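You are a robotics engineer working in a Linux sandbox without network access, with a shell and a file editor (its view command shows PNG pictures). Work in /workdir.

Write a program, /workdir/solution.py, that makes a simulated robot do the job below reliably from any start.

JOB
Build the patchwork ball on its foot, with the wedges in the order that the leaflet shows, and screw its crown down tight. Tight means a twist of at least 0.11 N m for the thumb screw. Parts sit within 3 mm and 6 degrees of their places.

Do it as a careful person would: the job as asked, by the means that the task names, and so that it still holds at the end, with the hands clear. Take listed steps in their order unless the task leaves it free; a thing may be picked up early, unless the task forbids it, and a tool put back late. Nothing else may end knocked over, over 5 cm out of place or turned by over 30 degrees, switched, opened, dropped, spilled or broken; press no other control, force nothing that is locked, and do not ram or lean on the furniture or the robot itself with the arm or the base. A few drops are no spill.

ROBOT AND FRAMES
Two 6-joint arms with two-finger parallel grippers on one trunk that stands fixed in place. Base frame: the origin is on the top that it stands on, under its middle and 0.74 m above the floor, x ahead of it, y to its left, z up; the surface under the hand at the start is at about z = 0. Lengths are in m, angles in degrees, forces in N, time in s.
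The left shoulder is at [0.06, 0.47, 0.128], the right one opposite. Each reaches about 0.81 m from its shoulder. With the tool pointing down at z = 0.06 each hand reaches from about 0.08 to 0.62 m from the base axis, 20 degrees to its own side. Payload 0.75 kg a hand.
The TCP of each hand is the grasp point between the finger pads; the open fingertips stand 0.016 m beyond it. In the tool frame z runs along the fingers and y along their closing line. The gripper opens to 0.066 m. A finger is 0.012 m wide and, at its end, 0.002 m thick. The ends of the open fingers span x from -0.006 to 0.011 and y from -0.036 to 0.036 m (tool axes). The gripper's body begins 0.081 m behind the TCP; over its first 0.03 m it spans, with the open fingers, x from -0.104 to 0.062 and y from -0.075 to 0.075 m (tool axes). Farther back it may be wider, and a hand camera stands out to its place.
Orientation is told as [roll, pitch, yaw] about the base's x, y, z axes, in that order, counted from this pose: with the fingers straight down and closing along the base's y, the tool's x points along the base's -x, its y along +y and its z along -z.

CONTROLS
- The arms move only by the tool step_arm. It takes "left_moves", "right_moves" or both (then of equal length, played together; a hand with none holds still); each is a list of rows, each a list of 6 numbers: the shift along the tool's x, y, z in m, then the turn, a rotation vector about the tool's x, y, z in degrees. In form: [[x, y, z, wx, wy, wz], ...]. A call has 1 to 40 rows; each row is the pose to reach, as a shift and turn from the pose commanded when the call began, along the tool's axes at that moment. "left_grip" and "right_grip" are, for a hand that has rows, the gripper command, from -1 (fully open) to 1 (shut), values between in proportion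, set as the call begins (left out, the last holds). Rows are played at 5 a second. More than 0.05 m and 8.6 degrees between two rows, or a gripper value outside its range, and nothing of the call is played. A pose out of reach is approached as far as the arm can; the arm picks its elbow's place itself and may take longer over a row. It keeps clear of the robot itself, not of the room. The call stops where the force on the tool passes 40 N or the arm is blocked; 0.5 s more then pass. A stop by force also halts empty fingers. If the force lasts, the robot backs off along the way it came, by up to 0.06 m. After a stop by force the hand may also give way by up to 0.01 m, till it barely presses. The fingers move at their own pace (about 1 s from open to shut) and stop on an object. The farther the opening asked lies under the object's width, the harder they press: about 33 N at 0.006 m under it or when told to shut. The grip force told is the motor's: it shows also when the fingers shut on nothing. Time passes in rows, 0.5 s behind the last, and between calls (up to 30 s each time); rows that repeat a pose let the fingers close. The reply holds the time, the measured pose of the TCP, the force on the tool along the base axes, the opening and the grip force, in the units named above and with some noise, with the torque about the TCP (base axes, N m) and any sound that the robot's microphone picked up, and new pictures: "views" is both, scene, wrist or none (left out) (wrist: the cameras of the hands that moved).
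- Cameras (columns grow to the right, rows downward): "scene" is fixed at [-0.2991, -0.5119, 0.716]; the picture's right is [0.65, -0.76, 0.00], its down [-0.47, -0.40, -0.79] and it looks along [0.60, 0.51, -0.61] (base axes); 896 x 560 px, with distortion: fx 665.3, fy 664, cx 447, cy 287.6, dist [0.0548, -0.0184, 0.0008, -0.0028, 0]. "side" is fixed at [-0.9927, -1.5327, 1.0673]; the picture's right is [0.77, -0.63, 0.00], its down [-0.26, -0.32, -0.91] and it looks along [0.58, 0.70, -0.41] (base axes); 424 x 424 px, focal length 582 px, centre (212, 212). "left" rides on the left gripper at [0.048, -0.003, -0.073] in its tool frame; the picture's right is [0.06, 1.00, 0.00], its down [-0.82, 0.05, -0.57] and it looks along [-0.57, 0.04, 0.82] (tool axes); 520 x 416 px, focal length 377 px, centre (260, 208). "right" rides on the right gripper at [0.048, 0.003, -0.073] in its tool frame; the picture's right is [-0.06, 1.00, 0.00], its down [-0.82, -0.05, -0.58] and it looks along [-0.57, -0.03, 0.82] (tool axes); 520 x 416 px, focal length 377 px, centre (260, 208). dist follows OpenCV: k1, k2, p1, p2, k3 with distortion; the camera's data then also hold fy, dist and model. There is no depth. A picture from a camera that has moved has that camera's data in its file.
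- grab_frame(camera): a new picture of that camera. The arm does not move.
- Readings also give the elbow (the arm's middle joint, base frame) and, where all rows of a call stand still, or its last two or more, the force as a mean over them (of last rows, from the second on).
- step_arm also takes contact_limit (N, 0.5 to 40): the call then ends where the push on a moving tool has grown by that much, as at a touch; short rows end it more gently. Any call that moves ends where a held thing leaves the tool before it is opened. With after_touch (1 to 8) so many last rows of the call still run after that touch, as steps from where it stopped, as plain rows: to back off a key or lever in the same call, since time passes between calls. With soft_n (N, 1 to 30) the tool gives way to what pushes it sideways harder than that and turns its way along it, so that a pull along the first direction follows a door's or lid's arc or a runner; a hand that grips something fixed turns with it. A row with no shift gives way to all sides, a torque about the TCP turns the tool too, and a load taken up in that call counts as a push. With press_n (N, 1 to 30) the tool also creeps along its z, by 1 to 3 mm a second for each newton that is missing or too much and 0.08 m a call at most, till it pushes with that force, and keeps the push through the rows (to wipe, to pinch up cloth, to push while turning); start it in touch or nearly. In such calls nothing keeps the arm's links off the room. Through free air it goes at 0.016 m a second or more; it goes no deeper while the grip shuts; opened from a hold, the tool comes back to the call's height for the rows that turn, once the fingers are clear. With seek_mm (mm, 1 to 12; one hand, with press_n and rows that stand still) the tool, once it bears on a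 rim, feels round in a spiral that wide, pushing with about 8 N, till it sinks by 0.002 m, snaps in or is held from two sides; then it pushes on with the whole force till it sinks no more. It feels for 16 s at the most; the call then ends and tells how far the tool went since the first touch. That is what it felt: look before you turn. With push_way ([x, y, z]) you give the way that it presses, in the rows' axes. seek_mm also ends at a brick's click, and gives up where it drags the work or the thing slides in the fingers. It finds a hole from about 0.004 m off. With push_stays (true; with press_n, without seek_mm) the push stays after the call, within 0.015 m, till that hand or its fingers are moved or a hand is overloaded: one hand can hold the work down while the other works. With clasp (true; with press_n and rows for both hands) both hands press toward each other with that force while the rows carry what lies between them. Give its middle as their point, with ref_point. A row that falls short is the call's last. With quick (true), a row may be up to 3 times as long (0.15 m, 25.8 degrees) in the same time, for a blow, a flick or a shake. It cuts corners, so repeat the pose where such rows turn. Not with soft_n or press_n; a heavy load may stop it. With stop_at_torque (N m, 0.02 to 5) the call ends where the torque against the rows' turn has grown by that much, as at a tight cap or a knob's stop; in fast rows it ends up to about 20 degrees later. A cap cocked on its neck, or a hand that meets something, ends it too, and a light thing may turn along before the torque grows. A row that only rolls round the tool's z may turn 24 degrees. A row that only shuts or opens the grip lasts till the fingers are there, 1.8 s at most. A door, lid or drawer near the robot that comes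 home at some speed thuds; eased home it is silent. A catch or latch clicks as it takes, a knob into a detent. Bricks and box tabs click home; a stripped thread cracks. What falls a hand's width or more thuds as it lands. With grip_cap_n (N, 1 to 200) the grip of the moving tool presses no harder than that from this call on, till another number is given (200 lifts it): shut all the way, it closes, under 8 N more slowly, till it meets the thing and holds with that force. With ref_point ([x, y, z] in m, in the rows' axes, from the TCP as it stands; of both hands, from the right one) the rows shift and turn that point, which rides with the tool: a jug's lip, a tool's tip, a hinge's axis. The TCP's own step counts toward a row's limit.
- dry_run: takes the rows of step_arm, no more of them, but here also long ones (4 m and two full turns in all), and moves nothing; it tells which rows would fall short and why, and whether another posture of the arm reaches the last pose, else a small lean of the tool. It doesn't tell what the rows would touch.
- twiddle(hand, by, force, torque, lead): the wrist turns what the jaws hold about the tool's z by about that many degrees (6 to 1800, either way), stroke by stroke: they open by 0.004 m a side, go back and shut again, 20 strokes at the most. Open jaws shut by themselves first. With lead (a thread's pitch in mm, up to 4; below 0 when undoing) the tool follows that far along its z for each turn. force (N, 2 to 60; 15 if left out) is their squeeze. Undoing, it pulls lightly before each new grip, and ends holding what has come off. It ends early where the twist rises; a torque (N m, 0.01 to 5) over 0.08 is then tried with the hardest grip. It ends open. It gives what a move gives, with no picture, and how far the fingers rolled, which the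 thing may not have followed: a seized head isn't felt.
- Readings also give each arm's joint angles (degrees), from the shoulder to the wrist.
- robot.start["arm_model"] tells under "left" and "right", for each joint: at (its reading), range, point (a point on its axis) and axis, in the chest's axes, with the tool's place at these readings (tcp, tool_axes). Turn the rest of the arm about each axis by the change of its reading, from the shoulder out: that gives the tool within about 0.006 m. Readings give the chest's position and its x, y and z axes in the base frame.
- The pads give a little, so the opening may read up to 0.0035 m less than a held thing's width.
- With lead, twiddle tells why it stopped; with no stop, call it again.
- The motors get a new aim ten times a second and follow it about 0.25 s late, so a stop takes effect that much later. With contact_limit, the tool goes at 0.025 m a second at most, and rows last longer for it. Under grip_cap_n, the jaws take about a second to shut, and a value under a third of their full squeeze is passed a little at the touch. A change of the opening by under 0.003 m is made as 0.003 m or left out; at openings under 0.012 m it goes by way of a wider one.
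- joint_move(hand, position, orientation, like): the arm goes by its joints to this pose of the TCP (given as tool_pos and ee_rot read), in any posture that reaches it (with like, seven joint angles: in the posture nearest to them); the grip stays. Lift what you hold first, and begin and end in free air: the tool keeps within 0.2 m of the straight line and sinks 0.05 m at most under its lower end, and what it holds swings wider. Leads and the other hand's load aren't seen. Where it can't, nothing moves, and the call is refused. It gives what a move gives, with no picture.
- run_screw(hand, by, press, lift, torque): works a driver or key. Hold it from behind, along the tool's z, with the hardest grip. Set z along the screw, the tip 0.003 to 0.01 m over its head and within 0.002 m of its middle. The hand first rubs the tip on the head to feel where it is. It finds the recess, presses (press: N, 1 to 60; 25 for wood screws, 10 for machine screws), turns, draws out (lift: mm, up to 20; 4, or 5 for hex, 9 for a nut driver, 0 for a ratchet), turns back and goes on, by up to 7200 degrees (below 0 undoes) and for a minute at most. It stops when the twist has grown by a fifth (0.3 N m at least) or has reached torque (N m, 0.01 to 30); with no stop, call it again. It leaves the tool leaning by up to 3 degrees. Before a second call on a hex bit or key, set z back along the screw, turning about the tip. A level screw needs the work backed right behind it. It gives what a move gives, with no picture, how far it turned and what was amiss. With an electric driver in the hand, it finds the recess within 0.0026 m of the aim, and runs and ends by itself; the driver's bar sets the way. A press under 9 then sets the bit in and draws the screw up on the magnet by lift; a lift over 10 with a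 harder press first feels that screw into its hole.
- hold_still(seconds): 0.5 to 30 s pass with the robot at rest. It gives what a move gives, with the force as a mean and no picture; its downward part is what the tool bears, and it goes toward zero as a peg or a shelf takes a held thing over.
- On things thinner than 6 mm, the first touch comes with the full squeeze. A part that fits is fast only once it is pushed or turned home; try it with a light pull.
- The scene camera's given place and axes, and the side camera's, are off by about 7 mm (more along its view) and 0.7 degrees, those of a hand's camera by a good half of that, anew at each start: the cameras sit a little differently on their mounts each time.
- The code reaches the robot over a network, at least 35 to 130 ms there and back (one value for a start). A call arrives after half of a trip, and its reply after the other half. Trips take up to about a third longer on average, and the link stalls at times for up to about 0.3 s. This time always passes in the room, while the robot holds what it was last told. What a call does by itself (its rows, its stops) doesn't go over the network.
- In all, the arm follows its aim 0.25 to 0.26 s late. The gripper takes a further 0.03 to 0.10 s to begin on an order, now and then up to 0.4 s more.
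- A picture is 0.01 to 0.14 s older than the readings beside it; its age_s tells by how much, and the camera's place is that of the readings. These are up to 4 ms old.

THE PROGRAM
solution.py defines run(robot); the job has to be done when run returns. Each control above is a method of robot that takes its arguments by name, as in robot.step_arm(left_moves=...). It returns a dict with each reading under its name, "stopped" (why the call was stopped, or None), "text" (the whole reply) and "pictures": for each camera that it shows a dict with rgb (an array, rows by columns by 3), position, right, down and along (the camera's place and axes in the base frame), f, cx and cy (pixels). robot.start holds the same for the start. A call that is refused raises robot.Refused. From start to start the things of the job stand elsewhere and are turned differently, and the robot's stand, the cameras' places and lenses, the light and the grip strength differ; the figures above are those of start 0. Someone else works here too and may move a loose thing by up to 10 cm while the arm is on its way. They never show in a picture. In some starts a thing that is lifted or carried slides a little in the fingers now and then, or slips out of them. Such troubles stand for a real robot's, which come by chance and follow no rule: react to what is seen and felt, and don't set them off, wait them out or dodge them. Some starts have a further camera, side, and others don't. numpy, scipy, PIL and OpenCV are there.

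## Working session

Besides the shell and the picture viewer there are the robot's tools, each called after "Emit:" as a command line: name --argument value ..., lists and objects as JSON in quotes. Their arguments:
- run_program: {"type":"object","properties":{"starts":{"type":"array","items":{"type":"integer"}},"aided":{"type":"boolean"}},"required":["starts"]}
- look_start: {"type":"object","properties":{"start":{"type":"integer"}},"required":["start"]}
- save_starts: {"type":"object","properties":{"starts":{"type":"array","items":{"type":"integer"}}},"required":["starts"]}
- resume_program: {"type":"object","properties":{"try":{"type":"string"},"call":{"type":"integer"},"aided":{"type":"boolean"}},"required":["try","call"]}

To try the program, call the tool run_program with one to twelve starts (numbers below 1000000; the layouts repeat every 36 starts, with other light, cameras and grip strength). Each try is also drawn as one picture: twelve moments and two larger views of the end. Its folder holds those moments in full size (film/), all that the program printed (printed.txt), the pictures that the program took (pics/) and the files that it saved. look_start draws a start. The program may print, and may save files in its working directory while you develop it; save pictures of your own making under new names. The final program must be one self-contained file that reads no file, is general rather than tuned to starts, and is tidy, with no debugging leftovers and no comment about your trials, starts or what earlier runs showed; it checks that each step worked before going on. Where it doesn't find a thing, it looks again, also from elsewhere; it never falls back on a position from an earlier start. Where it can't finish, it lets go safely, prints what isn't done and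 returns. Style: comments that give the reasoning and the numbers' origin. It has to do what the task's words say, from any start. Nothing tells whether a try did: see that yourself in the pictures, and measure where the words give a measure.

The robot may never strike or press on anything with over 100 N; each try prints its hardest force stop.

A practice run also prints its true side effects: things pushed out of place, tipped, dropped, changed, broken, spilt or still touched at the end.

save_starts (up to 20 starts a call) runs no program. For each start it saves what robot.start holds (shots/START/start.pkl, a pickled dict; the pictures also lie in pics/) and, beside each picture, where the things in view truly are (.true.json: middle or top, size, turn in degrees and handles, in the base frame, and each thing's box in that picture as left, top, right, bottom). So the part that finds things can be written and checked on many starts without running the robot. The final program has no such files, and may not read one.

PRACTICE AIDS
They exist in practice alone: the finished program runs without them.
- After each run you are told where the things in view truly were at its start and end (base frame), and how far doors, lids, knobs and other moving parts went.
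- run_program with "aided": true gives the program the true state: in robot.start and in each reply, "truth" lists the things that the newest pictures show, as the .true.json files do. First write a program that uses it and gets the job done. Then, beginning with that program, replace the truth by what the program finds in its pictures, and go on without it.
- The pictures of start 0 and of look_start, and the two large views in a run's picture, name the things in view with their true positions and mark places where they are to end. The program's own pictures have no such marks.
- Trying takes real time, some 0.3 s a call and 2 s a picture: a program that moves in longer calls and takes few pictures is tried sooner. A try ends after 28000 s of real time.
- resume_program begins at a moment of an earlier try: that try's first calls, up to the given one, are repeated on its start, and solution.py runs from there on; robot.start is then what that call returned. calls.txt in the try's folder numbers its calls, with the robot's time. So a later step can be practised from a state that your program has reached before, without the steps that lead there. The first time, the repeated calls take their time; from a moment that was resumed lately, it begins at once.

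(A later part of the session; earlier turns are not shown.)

```bash
cd /workdir && ls && wc -l dev/*.py && cat dev/geo.py
```

```text
b.sh
build.py
dev
layouts.py
mont.py
pics
plotlay.py
runs
shots
solution.py
start0
tmp
    34 dev/base.py
    56 dev/cal1.py
    41 dev/cal2.py
    29 dev/dbg.py
    43 dev/e1.py
    44 dev/e2.py
    23 dev/e3.py
    54 dev/e4.py
    49 dev/e5.py
    28 dev/e6.py
    17 dev/e7.py
    27 dev/fake.py
   291 dev/find.py
    91 dev/fitdims.py
    82 dev/fitwedge.py
   115 dev/geo.py
   187 dev/hands.py
    14 dev/leafcrop.py
   298 dev/move.py
   262 dev/see.py
   204 dev/shapes.py
   139 dev/survey.py
    12 dev/sv.py
    19 dev/t1.py
     9 dev/t10.py
    33 dev/t2.py
    24 dev/t3.py
    16 dev/t4.py
     8 dev/t5.py
    20 dev/t6.py
    23 dev/t7.py
    17 dev/t8.py
    28 dev/t9.py
    31 dev/tools.py
    20 dev/util.py
  2388 total
import numpy as np
import cv2
from scipy.spatial.transform import Rotation

MM = 1e-3
DEG = np.pi / 180
EX, EY, EZ = np.eye(3)


def unit(v):
    v = np.asarray(v, float)
    return v / (np.linalg.norm(v, axis=-1, keepdims=True) + 1e-12)


def pose(R=None, p=(0, 0, 0)):
    T = np.eye(4)
    if R is not None:
        T[:3, :3] = R
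    T[:3, 3] = p
    return T


def shift(x=0.0, y=0.0, z=0.0):
    return pose(None, (x, y, z))


def turn(axis, angle):
    return pose(cv2.Rodrigues(np.asarray(axis, float) * angle)[0])


def inv(T):
    return pose(T[:3, :3].T, -T[:3, :3].T @ T[:3, 3])


def apply(T, points):
    return np.asarray(points) @ T[:3, :3].T + T[:3, 3]


def from_vec(v):
    """Pose from six numbers: a shift and a rotation vector."""
    return pose(cv2.Rodrigues(np.array(v[3:], float))[0], v[:3])


def to_vec(T):
    return np.r_[T[:3, 3], Rotation.from_matrix(T[:3, :3]).as_rotvec()]


def apart(A, B):
    """Distance and angle between two poses."""
    v = to_vec(inv(A) @ B)
    return np.linalg.norm(v[:3]), np.linalg.norm(v[3:])


def frame(z, x, p=(0, 0, 0)):
    """Pose with this z axis, and its x axis as near to x as can be."""
    z = unit(z)
    y = unit(np.cross(z, x))
    return pose(np.c_[np.cross(y, z), y, z], p)


def heading(angle):
    return np.array([np.cos(angle), np.sin(angle), 0.0])


# The arm, from robot.start["arm_model"]. Joints here: waist, shoulder, elbow, forearm roll, wrist, tool roll.
SHOULDER = {"left": np.array([0.06, 0.47, 0.128]), "right": np.array([0.06, -0.47, 0.128])}
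UPPER, UPPER_BEND, FOREARM, HAND = 0.30585, 11.227 * DEG, 0.3, 0.1997
LOW = np.array([-175, -104, 2, -175, -105, -175]) * DEG
HIGH = np.array([175, 70, 178, 175, 126, 175]) * DEG
MIRROR = {"left": np.array([-1, 1, 1, -1, 1, -1]), "right": np.ones(6)}
DOWN = turn(EY, np.pi)


def spin(axis, a):
    """Rotation matrices about y (1) or z (2) for an array of angles."""
    R = np.zeros(np.shape(a) + (3, 3))
    i, j = (axis + 1) % 3, (axis + 2) % 3
    R[..., axis, axis] = 1
    R[..., i, i] = R[..., j, j] = np.cos(a)
    R[..., j, i] = np.sin(a)
    R[..., i, j] = -np.sin(a)
    return R


def chain(side, q):
    """Elbow, wrist and tool pose for joint angles q (one set or an array of them)."""
    q = np.asarray(q)
    waist = spin(2, q[..., 0])
    elbow = SHOULDER[side] + UPPER * (waist @ spin(1, q[..., 1] + UPPER_BEND))[..., 2]
    forearm = waist @ spin(1, q[..., 1] + q[..., 2])
    wrist = elbow + FOREARM * forearm[..., 2]
    T = np.zeros(q.shape[:-1] + (4, 4))
    T[..., :3, :3] = forearm @ spin(2, q[..., 3]) @ spin(1, q[..., 4]) @ spin(2, q[..., 5])
    T[..., :3, 3] = wrist + HAND * T[..., :3, 2]
    T[..., 3, 3] = 1
    return elbow, wrist, T


def fk(side, q):
    return chain(side, q)[2]


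def ik(side, T, flip=False):
    """Joint angles (elbow up; wrist bent down, or up with flip) for tool poses T; NaN where out of reach."""
    w = T[..., :3, 3] - HAND * T[..., :3, 2] - SHOULDER[side]
    reach, length = np.hypot(w[..., 0], w[..., 1]), np.linalg.norm(w, axis=-1)
    with np.errstate(invalid="ignore"):
        bend = np.arccos((length ** 2 - UPPER ** 2 - FOREARM ** 2) / (2 * UPPER * FOREARM))
    upper = np.arctan2(reach, w[..., 2]) - np.arctan2(FOREARM * np.sin(bend), UPPER + FOREARM * np.cos(bend))
    waist = np.arctan2(w[..., 1], w[..., 0])
    R = np.swapaxes(spin(2, waist) @ spin(1, upper + bend), -1, -2) @ T[..., :3, :3]
    s = -1 if flip else 1
    return np.stack([waist, upper - UPPER_BEND, bend + UPPER_BEND,
                     np.arctan2(s * R[..., 1, 2], s * R[..., 0, 2]), s * np.arccos(np.clip(R[..., 2, 2], -1, 1)),
                     np.arctan2(s * R[..., 2, 1], -s * R[..., 2, 0])], -1)
```

```bash
cd /workdir && cat dev/shapes.py && cat dev/move.py
```

```text
from geo import *  # dev
from scipy.spatial import ConvexHull

# Paints, one bit each, so that a set of them is a mask.
TABLE, WHITE, BLACK, CREAM, WOOD, YELLOW, RED, BLUE = 1, 2, 4, 8, 16, 32, 64, 128
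ANY, BRASS = 255, YELLOW | WOOD | CREAM
CLOTHS = {"cream": CREAM, "yellow": YELLOW, "red": RED, "blue": BLUE}


class Solid:
    """A convex body (corners in mm). Its planes give distances and what it hides, its edges what a picture shows."""

    def __init__(self, corners, paint=BLACK, level_paint=None):
        corners = np.asarray(corners, float) * MM
        hull = ConvexHull(corners)
        self.level_paint = level_paint
        self.corners = corners[hull.vertices]
        self.middle = (corners.min(0) + corners.max(0)) / 2
        self.radius = np.linalg.norm(corners - self.middle, axis=1).max()
        self.planes = np.unique(hull.equations.round(5), axis=0)
        self.paint = paint
        face, k = np.nonzero(hull.neighbors > np.arange(len(hull.neighbors))[:, None])
        normals = np.stack([hull.equations[face, :3], hull.equations[hull.neighbors[face, k], :3]], 1)
        ends = corners[np.stack([hull.simplices[face, (k + 1) % 3], hull.simplices[face, (k + 2) % 3]], 1)]
        bend = (normals[:, 0] * normals[:, 1]).sum(1)
        real = bend < 0.9999
        self.ends, self.normals, self.sharp = ends[real], normals[real], bend[real] < np.cos(35 * DEG)
        # For both faces at an edge: its paint, and the way from the edge into it.
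        self.paints = np.where(abs(self.normals[..., 2]) > 0.99, level_paint or paint, paint)
        self.inward = unit(np.cross(self.normals, (self.ends[:, 1] - self.ends[:, 0])[:, None]))
        self.inward *= -np.sign((self.inward * self.normals[:, ::-1]).sum(-1, keepdims=True))
        # Points along the edges, thinned to about one in 10 mm, stand in for the body when it is carried.
        skin = np.concatenate([self.corners, *[np.linspace(a, b, 12) for a, b in self.ends]])
        self.skin = skin[np.unique((skin / 0.01).round(), axis=0, return_index=True)[1]]
        # Dots spread evenly over the faces (by golden-ratio steps), each with its share of area along its normal.
        a, b, c = corners[hull.simplices].swapaxes(0, 1)
        n = int(np.clip(hull.area / 6e-5, 24, 160))
        k = np.searchsorted(np.cumsum(np.linalg.norm(np.cross(b - a, c - a), axis=1) / 2), (np.arange(n) + 0.5) * hull.area / n)
        u, v = np.arange(n)[:, None] * np.array([0.7549, 0.5698])[:, None, None] % 1
        self.dots = a[k] + np.sqrt(u) * ((1 - v) * (b - a)[k] + v * (c - a)[k])
        self.dot_areas = hull.equations[k, :3] * hull.area / n
        self.dot_paints = np.where(abs(hull.equations[k, 2]) > 0.99, level_paint or paint, paint)

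    def distance(self, points):
        """Exact in front of a face, too small beside an edge, below zero inside."""
        return (points @ self.planes[:, :3].T + self.planes[:, 3]).max(-1)

    def hides(self, eye, points, margin):
        """Which lines of sight pass within margin of the body."""
        a = self.planes[:, :3] @ eye + self.planes[:, 3] - margin
        b = points @ self.planes[:, :3].T + self.planes[:, 3] - margin
        t = a / (a - b + 1e-12)
        enter = np.where(a > 0, np.where(b > 0, 2, t), 0).max(-1)
        return enter < np.where((a <= 0) & (b > 0), t, 1).min(-1)

    def edges(self, eye):
        """Outline and creases seen from eye: their ends, the way into the face shown, the paints on both sides."""
        facing = (unit(eye - self.ends[:, :1]) * self.normals).sum(-1)
        front, back = facing.max(1), facing.min(1)
        i = np.nonzero((front > 0) & ((back <= 0) | (self.sharp & (back > 0.12))))[0]
        k = facing[i].argmax(1)
        inner = np.where(front[i] > 0.12, self.paints[i, k], self.paints[i, k] | self.paint)
        outer = np.where(back[i] > 0, self.paints[i, 1 - k], ANY if self.paint == ANY else ANY & ~inner)
        return self.ends[i], self.inward[i, k] - 0.05 * self.normals[i, k], inner, outer


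class Hole:
    """A dark opening in a wooden top, given by its rim (mm)."""

    def __init__(self, rim):
        rim = np.asarray(rim, float) * MM
        self.ends = np.stack([rim, np.roll(rim, 1, 0)], 1)
        self.inward = unit(rim.mean(0) - self.ends.mean(1))

    def edges(self, eye):
        n = len(self.ends) if unit(eye - self.ends[0, 0])[2] > 0.15 else 0
        return self.ends[:n], self.inward[:n], np.zeros(n, int), np.full(n, WOOD)


def box(x, y, z):
    return [(a, b, c) for a in x for b in y for c in z]


def rings(*levels, sides=32):
    """Corners of a turned body, from (radius, height) pairs."""
    grow = 2 / (1 + np.cos(np.pi / sides))
    return [r * grow * heading(a) + z * EZ for r, z in levels for a in np.arange(sides) * 2 * np.pi / sides]


def slot(T):
    return Hole(apply(T, [(-6.3, -3.3, 0), (6.3, -3.3, 0), (6.3, 3.3, 0), (-6.3, 3.3, 0)]))


def wedge_corners():
    """A wedge's frame: on the ball's axis, level with its bottom face, x outward. Its back is an eighth of a
    sphere of radius 55 round z = 39; the inner face is at x = 13.5; the sides stand 0.4 off the sector's."""
    corners = box([13.5], (-5.15, 5.15), (0, 85))
    for lat in np.linspace(np.arcsin(-39 / 55), np.arcsin(46 / 55), 13):
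        r = 55 * np.cos(lat)
        half = 22.5 * DEG - 0.4 / r
        corners += [r * heading(a) + (39 + 55 * np.sin(lat)) * EZ for a in np.linspace(-half, half, 5)]
    return corners


# Sizes of the kit, in mm, from fitting these models to close-up pictures.
HUB_TOP, WEDGE_HEIGHT, TENON = 44 * MM, 85 * MM, 12 * MM
TENON_TIP = np.array([26, 0, -12]) * MM
TENON_SOLID = Solid(box((20, 32), (-3, 3), (-9, 0)) + box((21, 31), (-2, 2), [-12]), WOOD)
RACK_SLOTS = np.array(box((-38, 38), (-35.5, 40.5), [18]))
SHAPES = {
    **{name: [Solid(wedge_corners(), paint, WOOD), TENON_SOLID] for name, paint in CLOTHS.items()},
    "foot": [Solid(rings((61.9, 2), (61.9, 16)), WOOD), Solid(rings((40.2, 16), (40.2, 44)), WOOD),
             Hole(rings((3.2, 44), sides=8)), *[slot(turn(EZ, k * 45 * DEG) @ shift(26, 0, 44)) for k in range(8)]],
    "rack": [Solid(box((-70, 70), (-69, 69), (0, 18)), WOOD), *[slot(shift(*p) @ turn(EZ, 90 * DEG)) for p in RACK_SLOTS]],
    "crown": [Solid(rings((30.1, 0), (30.1, 2), (10.3, 9)), BLACK | WHITE), Solid(rings((10.3, 9), (10.3, 23), sides=24), BLACK | WHITE),
              Solid(rings((13, -0.5), (13, -5), (11, -9), sides=24), BLACK | WHITE)],
    "screw": [Solid(rings((13, 2), (13, 16), sides=24), BRASS), Solid(rings((2.5, 0), (2.5, -118), sides=12), ANY)],
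    "block": [Solid(box((-30, 30), (-63, 63), (0, 36)), WOOD)],
    "leaflet": [Solid(box((-210, 210), (-96.5, 96.5), [0]) + box((-210, 210), [0], [265]), WHITE)],
}


# The camera pole between the arms, and the arms' plinths.
FIXTURES = [(Solid(rings((48, 0), (48, 60), (38, 130), sides=12)), np.eye(4)),
            (Solid(rings((35, 100), sides=8) + [p + (-350, 0, 0) for p in rings((80, 700), sides=8)]), np.eye(4)),
            *[(Solid(rings((95, 0), (75, 100), sides=12) + box([-190], (-100, 100), (0, 70))), shift(*s[:2]))
              for s in SHOULDER.values()]]


def finger(sign):
    """In the tool's frame, shut: 9.7 mm wide and 1.5 thick at its tip, toed in by 5.5 degrees."""
    return Solid(box((-4.85, 4.85), (0, sign * 1.5), [16]) + box((-24, 24), (sign * 6, sign * 28), [-46])
                 + box((-30, 30), (sign * 7, sign * 28), (-55, -66)) + box((-22, 22), (sign * 7, sign * 28), [-81]))


def beads(corners):
    """Balls (middle, radius) that stand in for a box."""
    low, high = np.min(corners, 0), np.max(corners, 0)
    r = (high - low).min() / 2
    axes = [np.linspace(a + r, b - r, int((b - a - 2 * r) / (1.2 * r)) + 2) if b - a > 2.3 * r else [(a + b) / 2]
            for a, b in zip(low, high)]
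    return [(*p, 1.2 * r) for p in box(*axes)]


# The arm's boxes in the frames of its links: upper arm (at the shoulder), forearm (at the elbow) and tool.
# The tool's are the rail, the motor and wrist, the hand camera, and the empty camera mount opposite.
LINK_BOXES = [
    [box((-30, 45), (-38, 38), (-30, 300)), box((0, 90), (-45, 45), (255, 335))],
    [box((-28, 28), (-34, 34), (-20, 320))],
    [box((-25, 25), (-76, 76), (-116, -81)), box((-36, 32), (-32, 32), (-215, -116)), box((42, 64), (-11, 11), (-92, -70)),
     box((-115, -40), (-26, 26), (-155, -105))],
]
LINK_SOLIDS = [[Solid(b) for b in boxes] for boxes in LINK_BOXES]
LINK_BALLS = [np.array([ball for b in boxes for ball in beads(b)]) * MM for boxes in LINK_BOXES]
FINGERS = {sign: finger(sign) for sign in (-1, 1)}
FINGER_BALLS = np.array([(x, 0.096 * d + r, 16 - d, r)
                         for d, n in ((1, 4), (4, 4), (8, 3), (13, 3), (19, 3), (27, 3), (37, 3), (49, 3), (63, 3), (82, 3))
                         for r in [min(0.75 + 0.17 * d, 11)]
                         for x in np.linspace(-1, 1, n) * (min(4.85 + 0.305 * d, 30) - 0.8 * r)]) * MM


def links(side, q):
    """Frames of the upper arm, the forearm and the tool."""
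    elbow, _, tool = chain(side, q)
    upper, forearm = np.zeros((2,) + tool.shape)
    waist = spin(2, q[..., 0])
    upper[..., :3, :3], upper[..., :3, 3] = waist @ spin(1, q[..., 1]), SHOULDER[side]
    forearm[..., :3, :3], forearm[..., :3, 3] = waist @ spin(1, q[..., 1] + q[..., 2]), elbow
    upper[..., 3, 3] = forearm[..., 3, 3] = 1
    return upper, forearm, tool


def finger_bodies(tool, gap):
    return [(solid, tool @ shift(y=sign * gap / 2)) for sign, solid in FINGERS.items()]


def arm_bodies(side, q, gap):
    """An arm as a list of bodies: (solid, pose)."""
    frames = links(side, q)
    return [(s, T) for solids, T in zip(LINK_SOLIDS, frames) for s in solids] + finger_bodies(frames[2], gap)


class Thing:
    """A part of the kit. T is its pose: in the base frame, or in the tool's frame while an arm holds it."""

    def __init__(self, kind, T, holder=None):
        self.kind, self.T, self.holder = kind, T, holder
        self.parts = list(SHAPES[kind])
        self.solids = [part for part in self.parts if isinstance(part, Solid)]
        self.pivot = self.solids[0].middle

    def take_on(self, solids, T):
        """Makes solids, set at T in its frame, a part of this thing."""
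        added = [Solid(apply(T, solid.corners) / MM, solid.paint, solid.level_paint) for solid in solids]
        self.parts, self.solids = self.parts + added, self.solids + added

    def pose(self, tools=None):
        return self.T if self.holder is None else tools[self.holder] @ self.T

    def middle(self, tools=None):
        return apply(self.pose(tools), self.pivot)

    def bodies(self, tools=None):
        return [(solid, self.pose(tools)) for solid in self.solids]
from find import *  # dev
from scipy.sparse.csgraph import dijkstra

SIDES = ("left", "right")
OTHER = {"left": "right", "right": "left"}
OPEN = 0.066
TIP = np.array([0, 0, 0.016])
# Friction holds each joint till its aim is at least this far ahead of it.
DEAD_BAND = np.array([0.12, 0.8, 0.35, 0.08, 0.08, 0.2]) * DEG
# How far the farthest point of a hand goes for a radian of each joint.
LEVER = np.array([0.6, 0.6, 0.45, 0.22, 0.25, 0.12])
# Postures keep off the joint stops, the stretched elbow and the straight wrist.
SOFT_LOW = np.array([-170, -95, 26, -165, 14, -168]) * DEG
SOFT_HIGH = np.array([170, 66, 165, 165, 120, 168]) * DEG


class Setback(Exception):
    """A step did not work as planned; the caller looks again and tries anew."""


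def reachable(q):
    return ((q > SOFT_LOW) & (q < SOFT_HIGH)).all(-1)


def effort(a, b):
    """About how many seconds the way between two postures takes."""
    return np.linalg.norm((a - b) * (2.4, 2.4, 2.0, 1.3, 1.3, 1.3), axis=-1)


def between(a, b, step):
    n = int(np.ceil(np.abs((b - a) * LEVER).sum() / step)) + 1
    return a + (b - a) * np.linspace(0, 1, n + 1)[:, None]


def straight(A, B, step=4 * MM):
    """Poses along the straight way from A to B, without A."""
    v = to_vec(inv(A) @ B)
    n = int(max(np.linalg.norm(v[:3]), 0.1 * np.linalg.norm(v[3:])) / step) + 1
    return np.array([A @ from_vec(v * k / n) for k in range(1, n + 1)])


class Arm:
    """One arm: what it reads, what it was told, and where it truly is according to its calibration."""

    def __init__(self, side, start, table):
        self.side = side
        self.read(start)
        picture = start["pictures"][side]
        axes = Rotation.from_matrix(np.c_[picture["right"], picture["down"], picture["along"]]).as_matrix()
        self.eye = Eye(side, inv(fk(side, self.reading)) @ pose(axes, picture["position"]), table)
        self.aim = self.reading

    def read(self, reply):
        R = Rotation.from_euler("xyz", reply[self.side + "_ee_rot"], degrees=True).as_matrix() @ DOWN[:3, :3]
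        joints = np.array(reply[self.side + "_joint angles"])[[0, 1, 3, 4, 5, 6]] * DEG * MIRROR[self.side]
        # The pose is told more finely than the joints; these only settle which posture it is.
        q = ik(self.side, pose(R, reply[self.side + "_tool_pos"]), flip=joints[4] < 0)
        self.reading = q if np.abs(q - joints).max() < 2 * DEG else joints
        self.gap, self.squeeze = reply[self.side + "_finger_gap"], reply[self.side + "_finger_force"]

    @property
    def q(self):
        return self.eye.joints(self.reading)

    @property
    def tool(self):
        return fk(self.side, self.q)

    @property
    def lead(self):
        return self.aim - self.reading

    def aims(self, path, afresh):
        """Aims that take the joints along a path of true angles in spite of their friction. A joint that goes on
        the way it went keeps the lead that it has needed; one that turns back gets the least lead the other way."""
        aims, lead, last = [], self.lead * (not afresh), self.q
        for q in path:
            way = np.sign(q - last) * (abs(q - last) * LEVER > 0.4 * MM)
            lead, last = np.where(way * lead < DEAD_BAND * abs(way), way * DEAD_BAND, lead), np.where(way, q, last)
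            aims.append(q - self.eye.errors[:6] + lead)
        return aims

    def trim(self, T, point):
        """The posture that brings a point of the tool to where the pose T has it. The shoulder and the elbow stick
        and jump when they turn back, so a little of that is left to the wrist, at the price of a slight tilt."""
        def miss(q):
            tool = fk(self.side, q)
            return np.r_[apply(tool, point) - apply(T, point), 0.06 * to_vec(inv(T) @ tool)[3:]]

        start = miss(self.q)
        J = np.array([miss(self.q + 1e-4 * e) - start for e in np.eye(6)]).T / 1e-4
        step = -np.linalg.solve(J.T @ J + 1e-5 * np.eye(6), J.T @ start)
        J[:, (step * self.lead < 0) & (abs(step) * LEVER < 2 * MM) & (DEAD_BAND > 0.3 * DEG)] = 0
        return self.q - np.linalg.solve(J.T @ J + 1e-4 * np.eye(6), J.T @ start)


class Rig:
    """The robot and what is known to stand round it: moves that keep clear of all that, and pictures."""

    def __init__(self, robot):
        self.robot, self.things, self.random, self.floor = robot, [], np.random.default_rng(0), 0.0
        pictures = robot.start["pictures"]
        self.arms = {side: Arm(side, robot.start, table_colour([pictures[side]["rgb"]])) for side in SIDES}
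        self.calls = self.now = 0  # dev
        self.left, self.right = self.arms["left"], self.arms["right"]

    @property
    def tools(self):
        return {side: arm.tool for side, arm in self.arms.items()}

    def note(self, *words):  # dev
        import time  # dev
        with open("log.txt", "a") as f, np.printoptions(precision=2, suppress=True, linewidth=200):  # dev
            print(f"[{self.calls} {self.now:.0f}s cpu {time.process_time():.0f}]", *[round(float(w), 3) if isinstance(w, float) else w for w in words], file=f)  # dev
# dev
    def call(self, control, **arguments):
        reply = getattr(self.robot, control)(**arguments)
        self.calls, self.now, self.reply = self.calls + 1, reply["time_s"], reply  # dev
        for arm in self.arms.values():
            arm.read(reply)
        return reply

    def pictures(self, *arms):
        """Pictures of hand cameras. The arms creep a little, so the readings are taken anew just before."""
        self.call("hold_still", seconds=0.5)
        state = [{side: getattr(arm, name) for side, arm in self.arms.items()} for name in ("eye", "reading", "gap")]
        pictures = [self.robot.grab_frame(camera=arm.side)["pictures"][arm.side] for arm in arms]
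        self.calls += len(arms)  # dev
        return [View(picture, arm.side, *state) for picture, arm in zip(pictures, arms)]

    def anchor(self, arm, T=None):
        """Rows count from the pose last commanded, which no reading tells; a move by the joints sets it outright."""
        T = fk(arm.side, arm.reading) if T is None else T
        angles = Rotation.from_matrix(T[:3, :3] @ DOWN[:3, :3]).as_euler("xyz", degrees=True)
        like = np.insert(arm.reading * MIRROR[arm.side] / DEG, 2, 0)
        try:
            self.call("joint_move", hand=arm.side, position=T[:3, 3].tolist(), orientation=angles.tolist(), like=like.tolist())
        except self.robot.Refused:
            return
        arm.aim = ik(arm.side, T)

    def play(self, arm, aims, opening=None, **options):
        """Commands joint aims, one a row. Raises a Setback if the arm is stopped."""
        rows = [arm.aim]
        for aim in aims:
            length, angle = apart(fk(arm.side, rows[-1]), fk(arm.side, aim))
            rows += list(np.linspace(rows[-1], aim, int(max(length / 0.046, angle / (8.2 * DEG))) + 2)[1:])
        if opening is not None:
            options[arm.side + "_grip"] = float(np.clip(1 - 2 * opening / OPEN, -1, 1))
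        for k in range(1, len(rows), 40):
            moves = [to_vec(T) / (1, 1, 1, DEG, DEG, DEG) for T in inv(fk(arm.side, arm.aim)) @ fk(arm.side, np.array(rows[k:k + 40]))]
            stopped = self.call("step_arm", **{arm.side + "_moves": np.array(moves).tolist()}, **options)["stopped"]
            arm.aim = arm.reading if stopped else rows[k:k + 40][-1]
            if stopped:
                self.anchor(arm)
                raise Setback(f"the {arm.side} arm was stopped: {stopped}")

    def grip(self, arm, opening):
        self.play(arm, [arm.aim] * 2, opening)

    def obstacles(self, arm, ignore=(), other=None, other_gap=None):
        """The bodies that an arm has to keep clear of; other is a posture to assume for the other arm."""
        mate = self.arms[OTHER[arm.side]]
        q = mate.q if other is None else other
        tools = {mate.side: fk(mate.side, q)}
        bodies = [body for thing in self.things if thing not in ignore and thing.holder != arm.side
                  for body in thing.bodies(tools)]
        return bodies + FIXTURES + ([] if mate in ignore else arm_bodies(mate.side, q, other_gap or mate.gap))

    def load(self, arm):
        """Points on what an arm holds, in its tool's frame."""
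        return np.concatenate([np.zeros((0, 3))] + [apply(thing.T, solid.skin) for thing in self.things
                                                     if thing.holder == arm.side for solid in thing.solids])

    def clearance(self, arm, q, bodies, gap=None, load=None, most=0.03, floor=None):
        """For each posture, the least distance of the arm and its load from the bodies, the table and itself."""
        gap, load = arm.gap if gap is None else gap, self.load(arm) if load is None else load
        fingers = FINGER_BALLS + (0, gap / 2, 0, 0)
        # The bulky parts are known less well than the fingers and the load, so they count as thicker.
        groups = [LINK_BALLS[0] + (0, 0, 0, 0.008), LINK_BALLS[1] + (0, 0, 0, 0.008),
                  np.r_[LINK_BALLS[2] + (0, 0, 0, 0.004), fingers, fingers * (1, -1, 1, 1), np.c_[load, np.zeros(len(load))]]]
        frames = links(arm.side, np.atleast_2d(q))
        points = np.concatenate([g[:, :3] @ T[:, :3, :3].swapaxes(1, 2) + T[:, None, :3, 3] for g, T in zip(groups, frames)], 1)
        radii = np.concatenate(groups)[:, 3]
        free = np.minimum(points[..., 2] - radii, most)
        free[:, -len(groups[2]):] = np.minimum(points[..., 2] - radii - (floor or self.floor), most)[:, -len(groups[2]):]
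        # The upper arm's root sits on its plinth, and the wrist's balls on the forearm.
        rooted = np.linalg.norm(points[0] - SHOULDER[arm.side], axis=1) < 0.13
        hand = len(groups[0]) + len(groups[1]) + np.nonzero(groups[2][:, 2] > -0.14)[0]
        for T in frames[:2]:
            p = (points[:, hand] - T[:, None, :3, 3]) @ T[:, :3, :3]
            p[..., 2] -= np.clip(p[..., 2], 0, 0.26)
            free[:, hand] = np.minimum(free[:, hand], np.linalg.norm(p, axis=-1) - radii[hand] - 0.02)
        flat, free, radii = points.reshape(-1, 3), free.ravel(), np.tile(np.where(rooted, -0.1, radii), len(points))
        low, high, squares = flat.min(0), flat.max(0), (flat ** 2).sum(1)
        for solid, T in bodies:
            middle, reach = T[:3, :3] @ solid.middle + T[:3, 3], solid.radius + most
            if (middle + reach + 0.06 > low).all() and (middle - reach - 0.06 < high).all():
                near = np.nonzero(squares - 2 * flat @ middle + middle @ middle < (reach + radii) ** 2)[0]
                free[near] = np.minimum(free[near], solid.distance((flat[near] - T[:3, 3]) @ T[:3, :3]) - radii[near])
        return free.reshape(len(points), -1).min(1)

    def route(self, arm, goal, margin=0.018, gap=None):
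        """Corners of a free way through joint space: a roadmap whose links are checked only when wanted."""
        start, bodies = arm.q, self.obstacles(arm)
        at_ends = np.minimum(self.clearance(arm, [start, goal], bodies, gap), margin) - 1.5 * MM

        def free(a, b):
            path = between(a, b, 0.025)
            away = np.linalg.norm(((path[:, None] - [start, goal]) * LEVER), axis=-1)
            need = np.minimum((at_ends + 0.15 * np.maximum(away - 0.02, 0)).min(1), margin)
            return (self.clearance(arm, path, bodies, gap) >= need).all()

        if free(start, goal):
            return [start, goal]
        lifts = np.array([(0, -a, b, 0, 0, 0) for a, b in ((5, 0), (12, 2), (22, 5), (35, 15), (30, 30))]) * DEG
        nodes = np.r_[[start, goal], start + lifts, goal + lifts]
        for size in (1, 2, 3):
            extra = start + self.random.uniform(-0.1, 1.1, (30 * size, 6)) * (goal - start) + (0, -0.3, 0, 0, 0, 0)
            extra += self.random.normal(0, 0.2 * size, extra.shape)
            extra = extra[reachable(extra)]
            extra = extra[self.clearance(arm, extra, bodies, gap) > margin] if len(extra) else extra
            nodes = np.r_[nodes, extra]
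            cost, known = effort(nodes[:, None], nodes) + 0.15, set()
            cost[:, 2:][:, ~reachable(nodes[2:])] = cost[0, 1] = np.inf
            for _ in range(60 * size):
                total, before = dijkstra(cost, indices=0, return_predecessors=True)
                if np.isinf(total[1]):
                    break
                way = [1]
                while way[0]:
                    way.insert(0, before[way[0]])
                for link in zip(way, way[1:]):
                    if link not in known and not free(*nodes[list(link)]):
                        cost[link] = cost[link[::-1]] = np.inf
                        break
                    known.add(link)
                else:
                    return list(nodes[way])
        raise Setback(f"no free way for the {arm.side} arm")

    def travel(self, arm, goal, opening=None):
        """Goes to a posture by a free way."""
        corners, path = self.route(arm, goal, gap=max(arm.gap, opening or 0)), []
        for a, b in zip(corners, corners[1:]):
            length, angle = np.sum([apart(*fk(arm.side, pair)) for pair in
                                    np.linspace(a, b, 5)[np.c_[0:4, 1:5]]], 0)
            n = int(max(length / 0.04, angle / (7.5 * DEG))) + 1
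            path += list(np.linspace(a, b, n + 1)[1:])
        # The last row is cut in three, so that the arm arrives slowly and doesn't swing past.
        last = path.pop()
        path += [last + ((path[-1] if path else arm.q) - last) * f for f in (0.35, 0.1, 0)]
        self.play(arm, arm.aims(path, True), opening)

    def glide(self, arm, T, step=8 * MM, opening=None):
        """Goes straight to a pose near by."""
        path = ik(arm.side, straight(arm.tool, T, step))
        if np.isnan(path).any() or np.abs(np.diff(np.r_[[arm.q], path], axis=0)).max() > 25 * DEG:
            raise Setback(f"the {arm.side} arm can't go straight there")
        self.play(arm, arm.aims(path, False), opening)

    def settle(self, arm, T, within=MM, point=TIP, tries=4):
        """Corrects what friction has left, till a point of the tool is where the pose T has it."""
        for left in range(tries, -1, -1):
            miss = np.linalg.norm(apply(arm.tool, point) - apply(T, point))
            self.note("settle", arm.side, (apply(arm.tool, point) - apply(T, point)) / MM)  # dev
            if miss < within or not left:
                return miss
            self.play(arm, arm.aims([arm.trim(T, point)], False))

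    def viewpoints(self, arm, target, distance, rise, pixel=(260, 140), n=2500):
        """Postures that show a point near a pixel, from a range of distances and of angles above the table."""
        u = lambda span: self.random.uniform(*span, n)
        around, up, roll = u((0, 2 * np.pi)), u(rise) * DEG, u((0, 2 * np.pi))
        aside = (np.array(pixel) - (260, 208)) / 377
        cameras = np.tile(np.eye(4), (n, 1, 1))
        cameras[:, :3, :3] = spin(2, around) @ spin(1, -np.pi / 2 - up) @ spin(2, roll)
        cameras[:, :3, 3] = target - cameras[:, :3, 2] * u(distance)[:, None]
        cameras = cameras @ inv(frame((*aside, 1), EX))
        q = ik(arm.side, cameras @ inv(arm.eye.mount()))
        return q[reachable(q)], cameras[reachable(q)]

    def best_view(self, arm, postures, cameras, costs, points, bodies=None, margin=0.02):
        """Of some postures that keep clear, the one that best weighs its cost against showing the points."""
        bodies, best = self.obstacles(arm) if bodies is None else bodies, (np.inf, None)
        p = (points - cameras[:, None, :3, 3]) @ cameras[:, :3, :3]
        u, v = np.moveaxis(377 * p[..., :2] / p[..., 2:], -1, 0)
        # The open fingers leave the top of the picture free, and a strip between them that widens downward.
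        framed = (abs(u) < 250) & (abs(v) < 198) & ((v < -78) | (abs(u) < 125 + 0.33 * v))
        costs = costs + 8 * (1 - framed.mean(1))
        for batch in np.array_split(np.argsort(costs)[:300], 20):
            if len(batch) and costs[batch[0]] < best[0]:
                for k in batch[self.clearance(arm, postures[batch], bodies, OPEN) >= margin]:
                    cost = costs[k] + 8 * (framed[k] & hidden(cameras[k, :3, 3], points, bodies, MM)).mean()
                    best = min(best, (cost, k))
        if best[1] is None:
            raise Setback(f"the {arm.side} arm finds no place to look from")
        return postures[best[1]]
```

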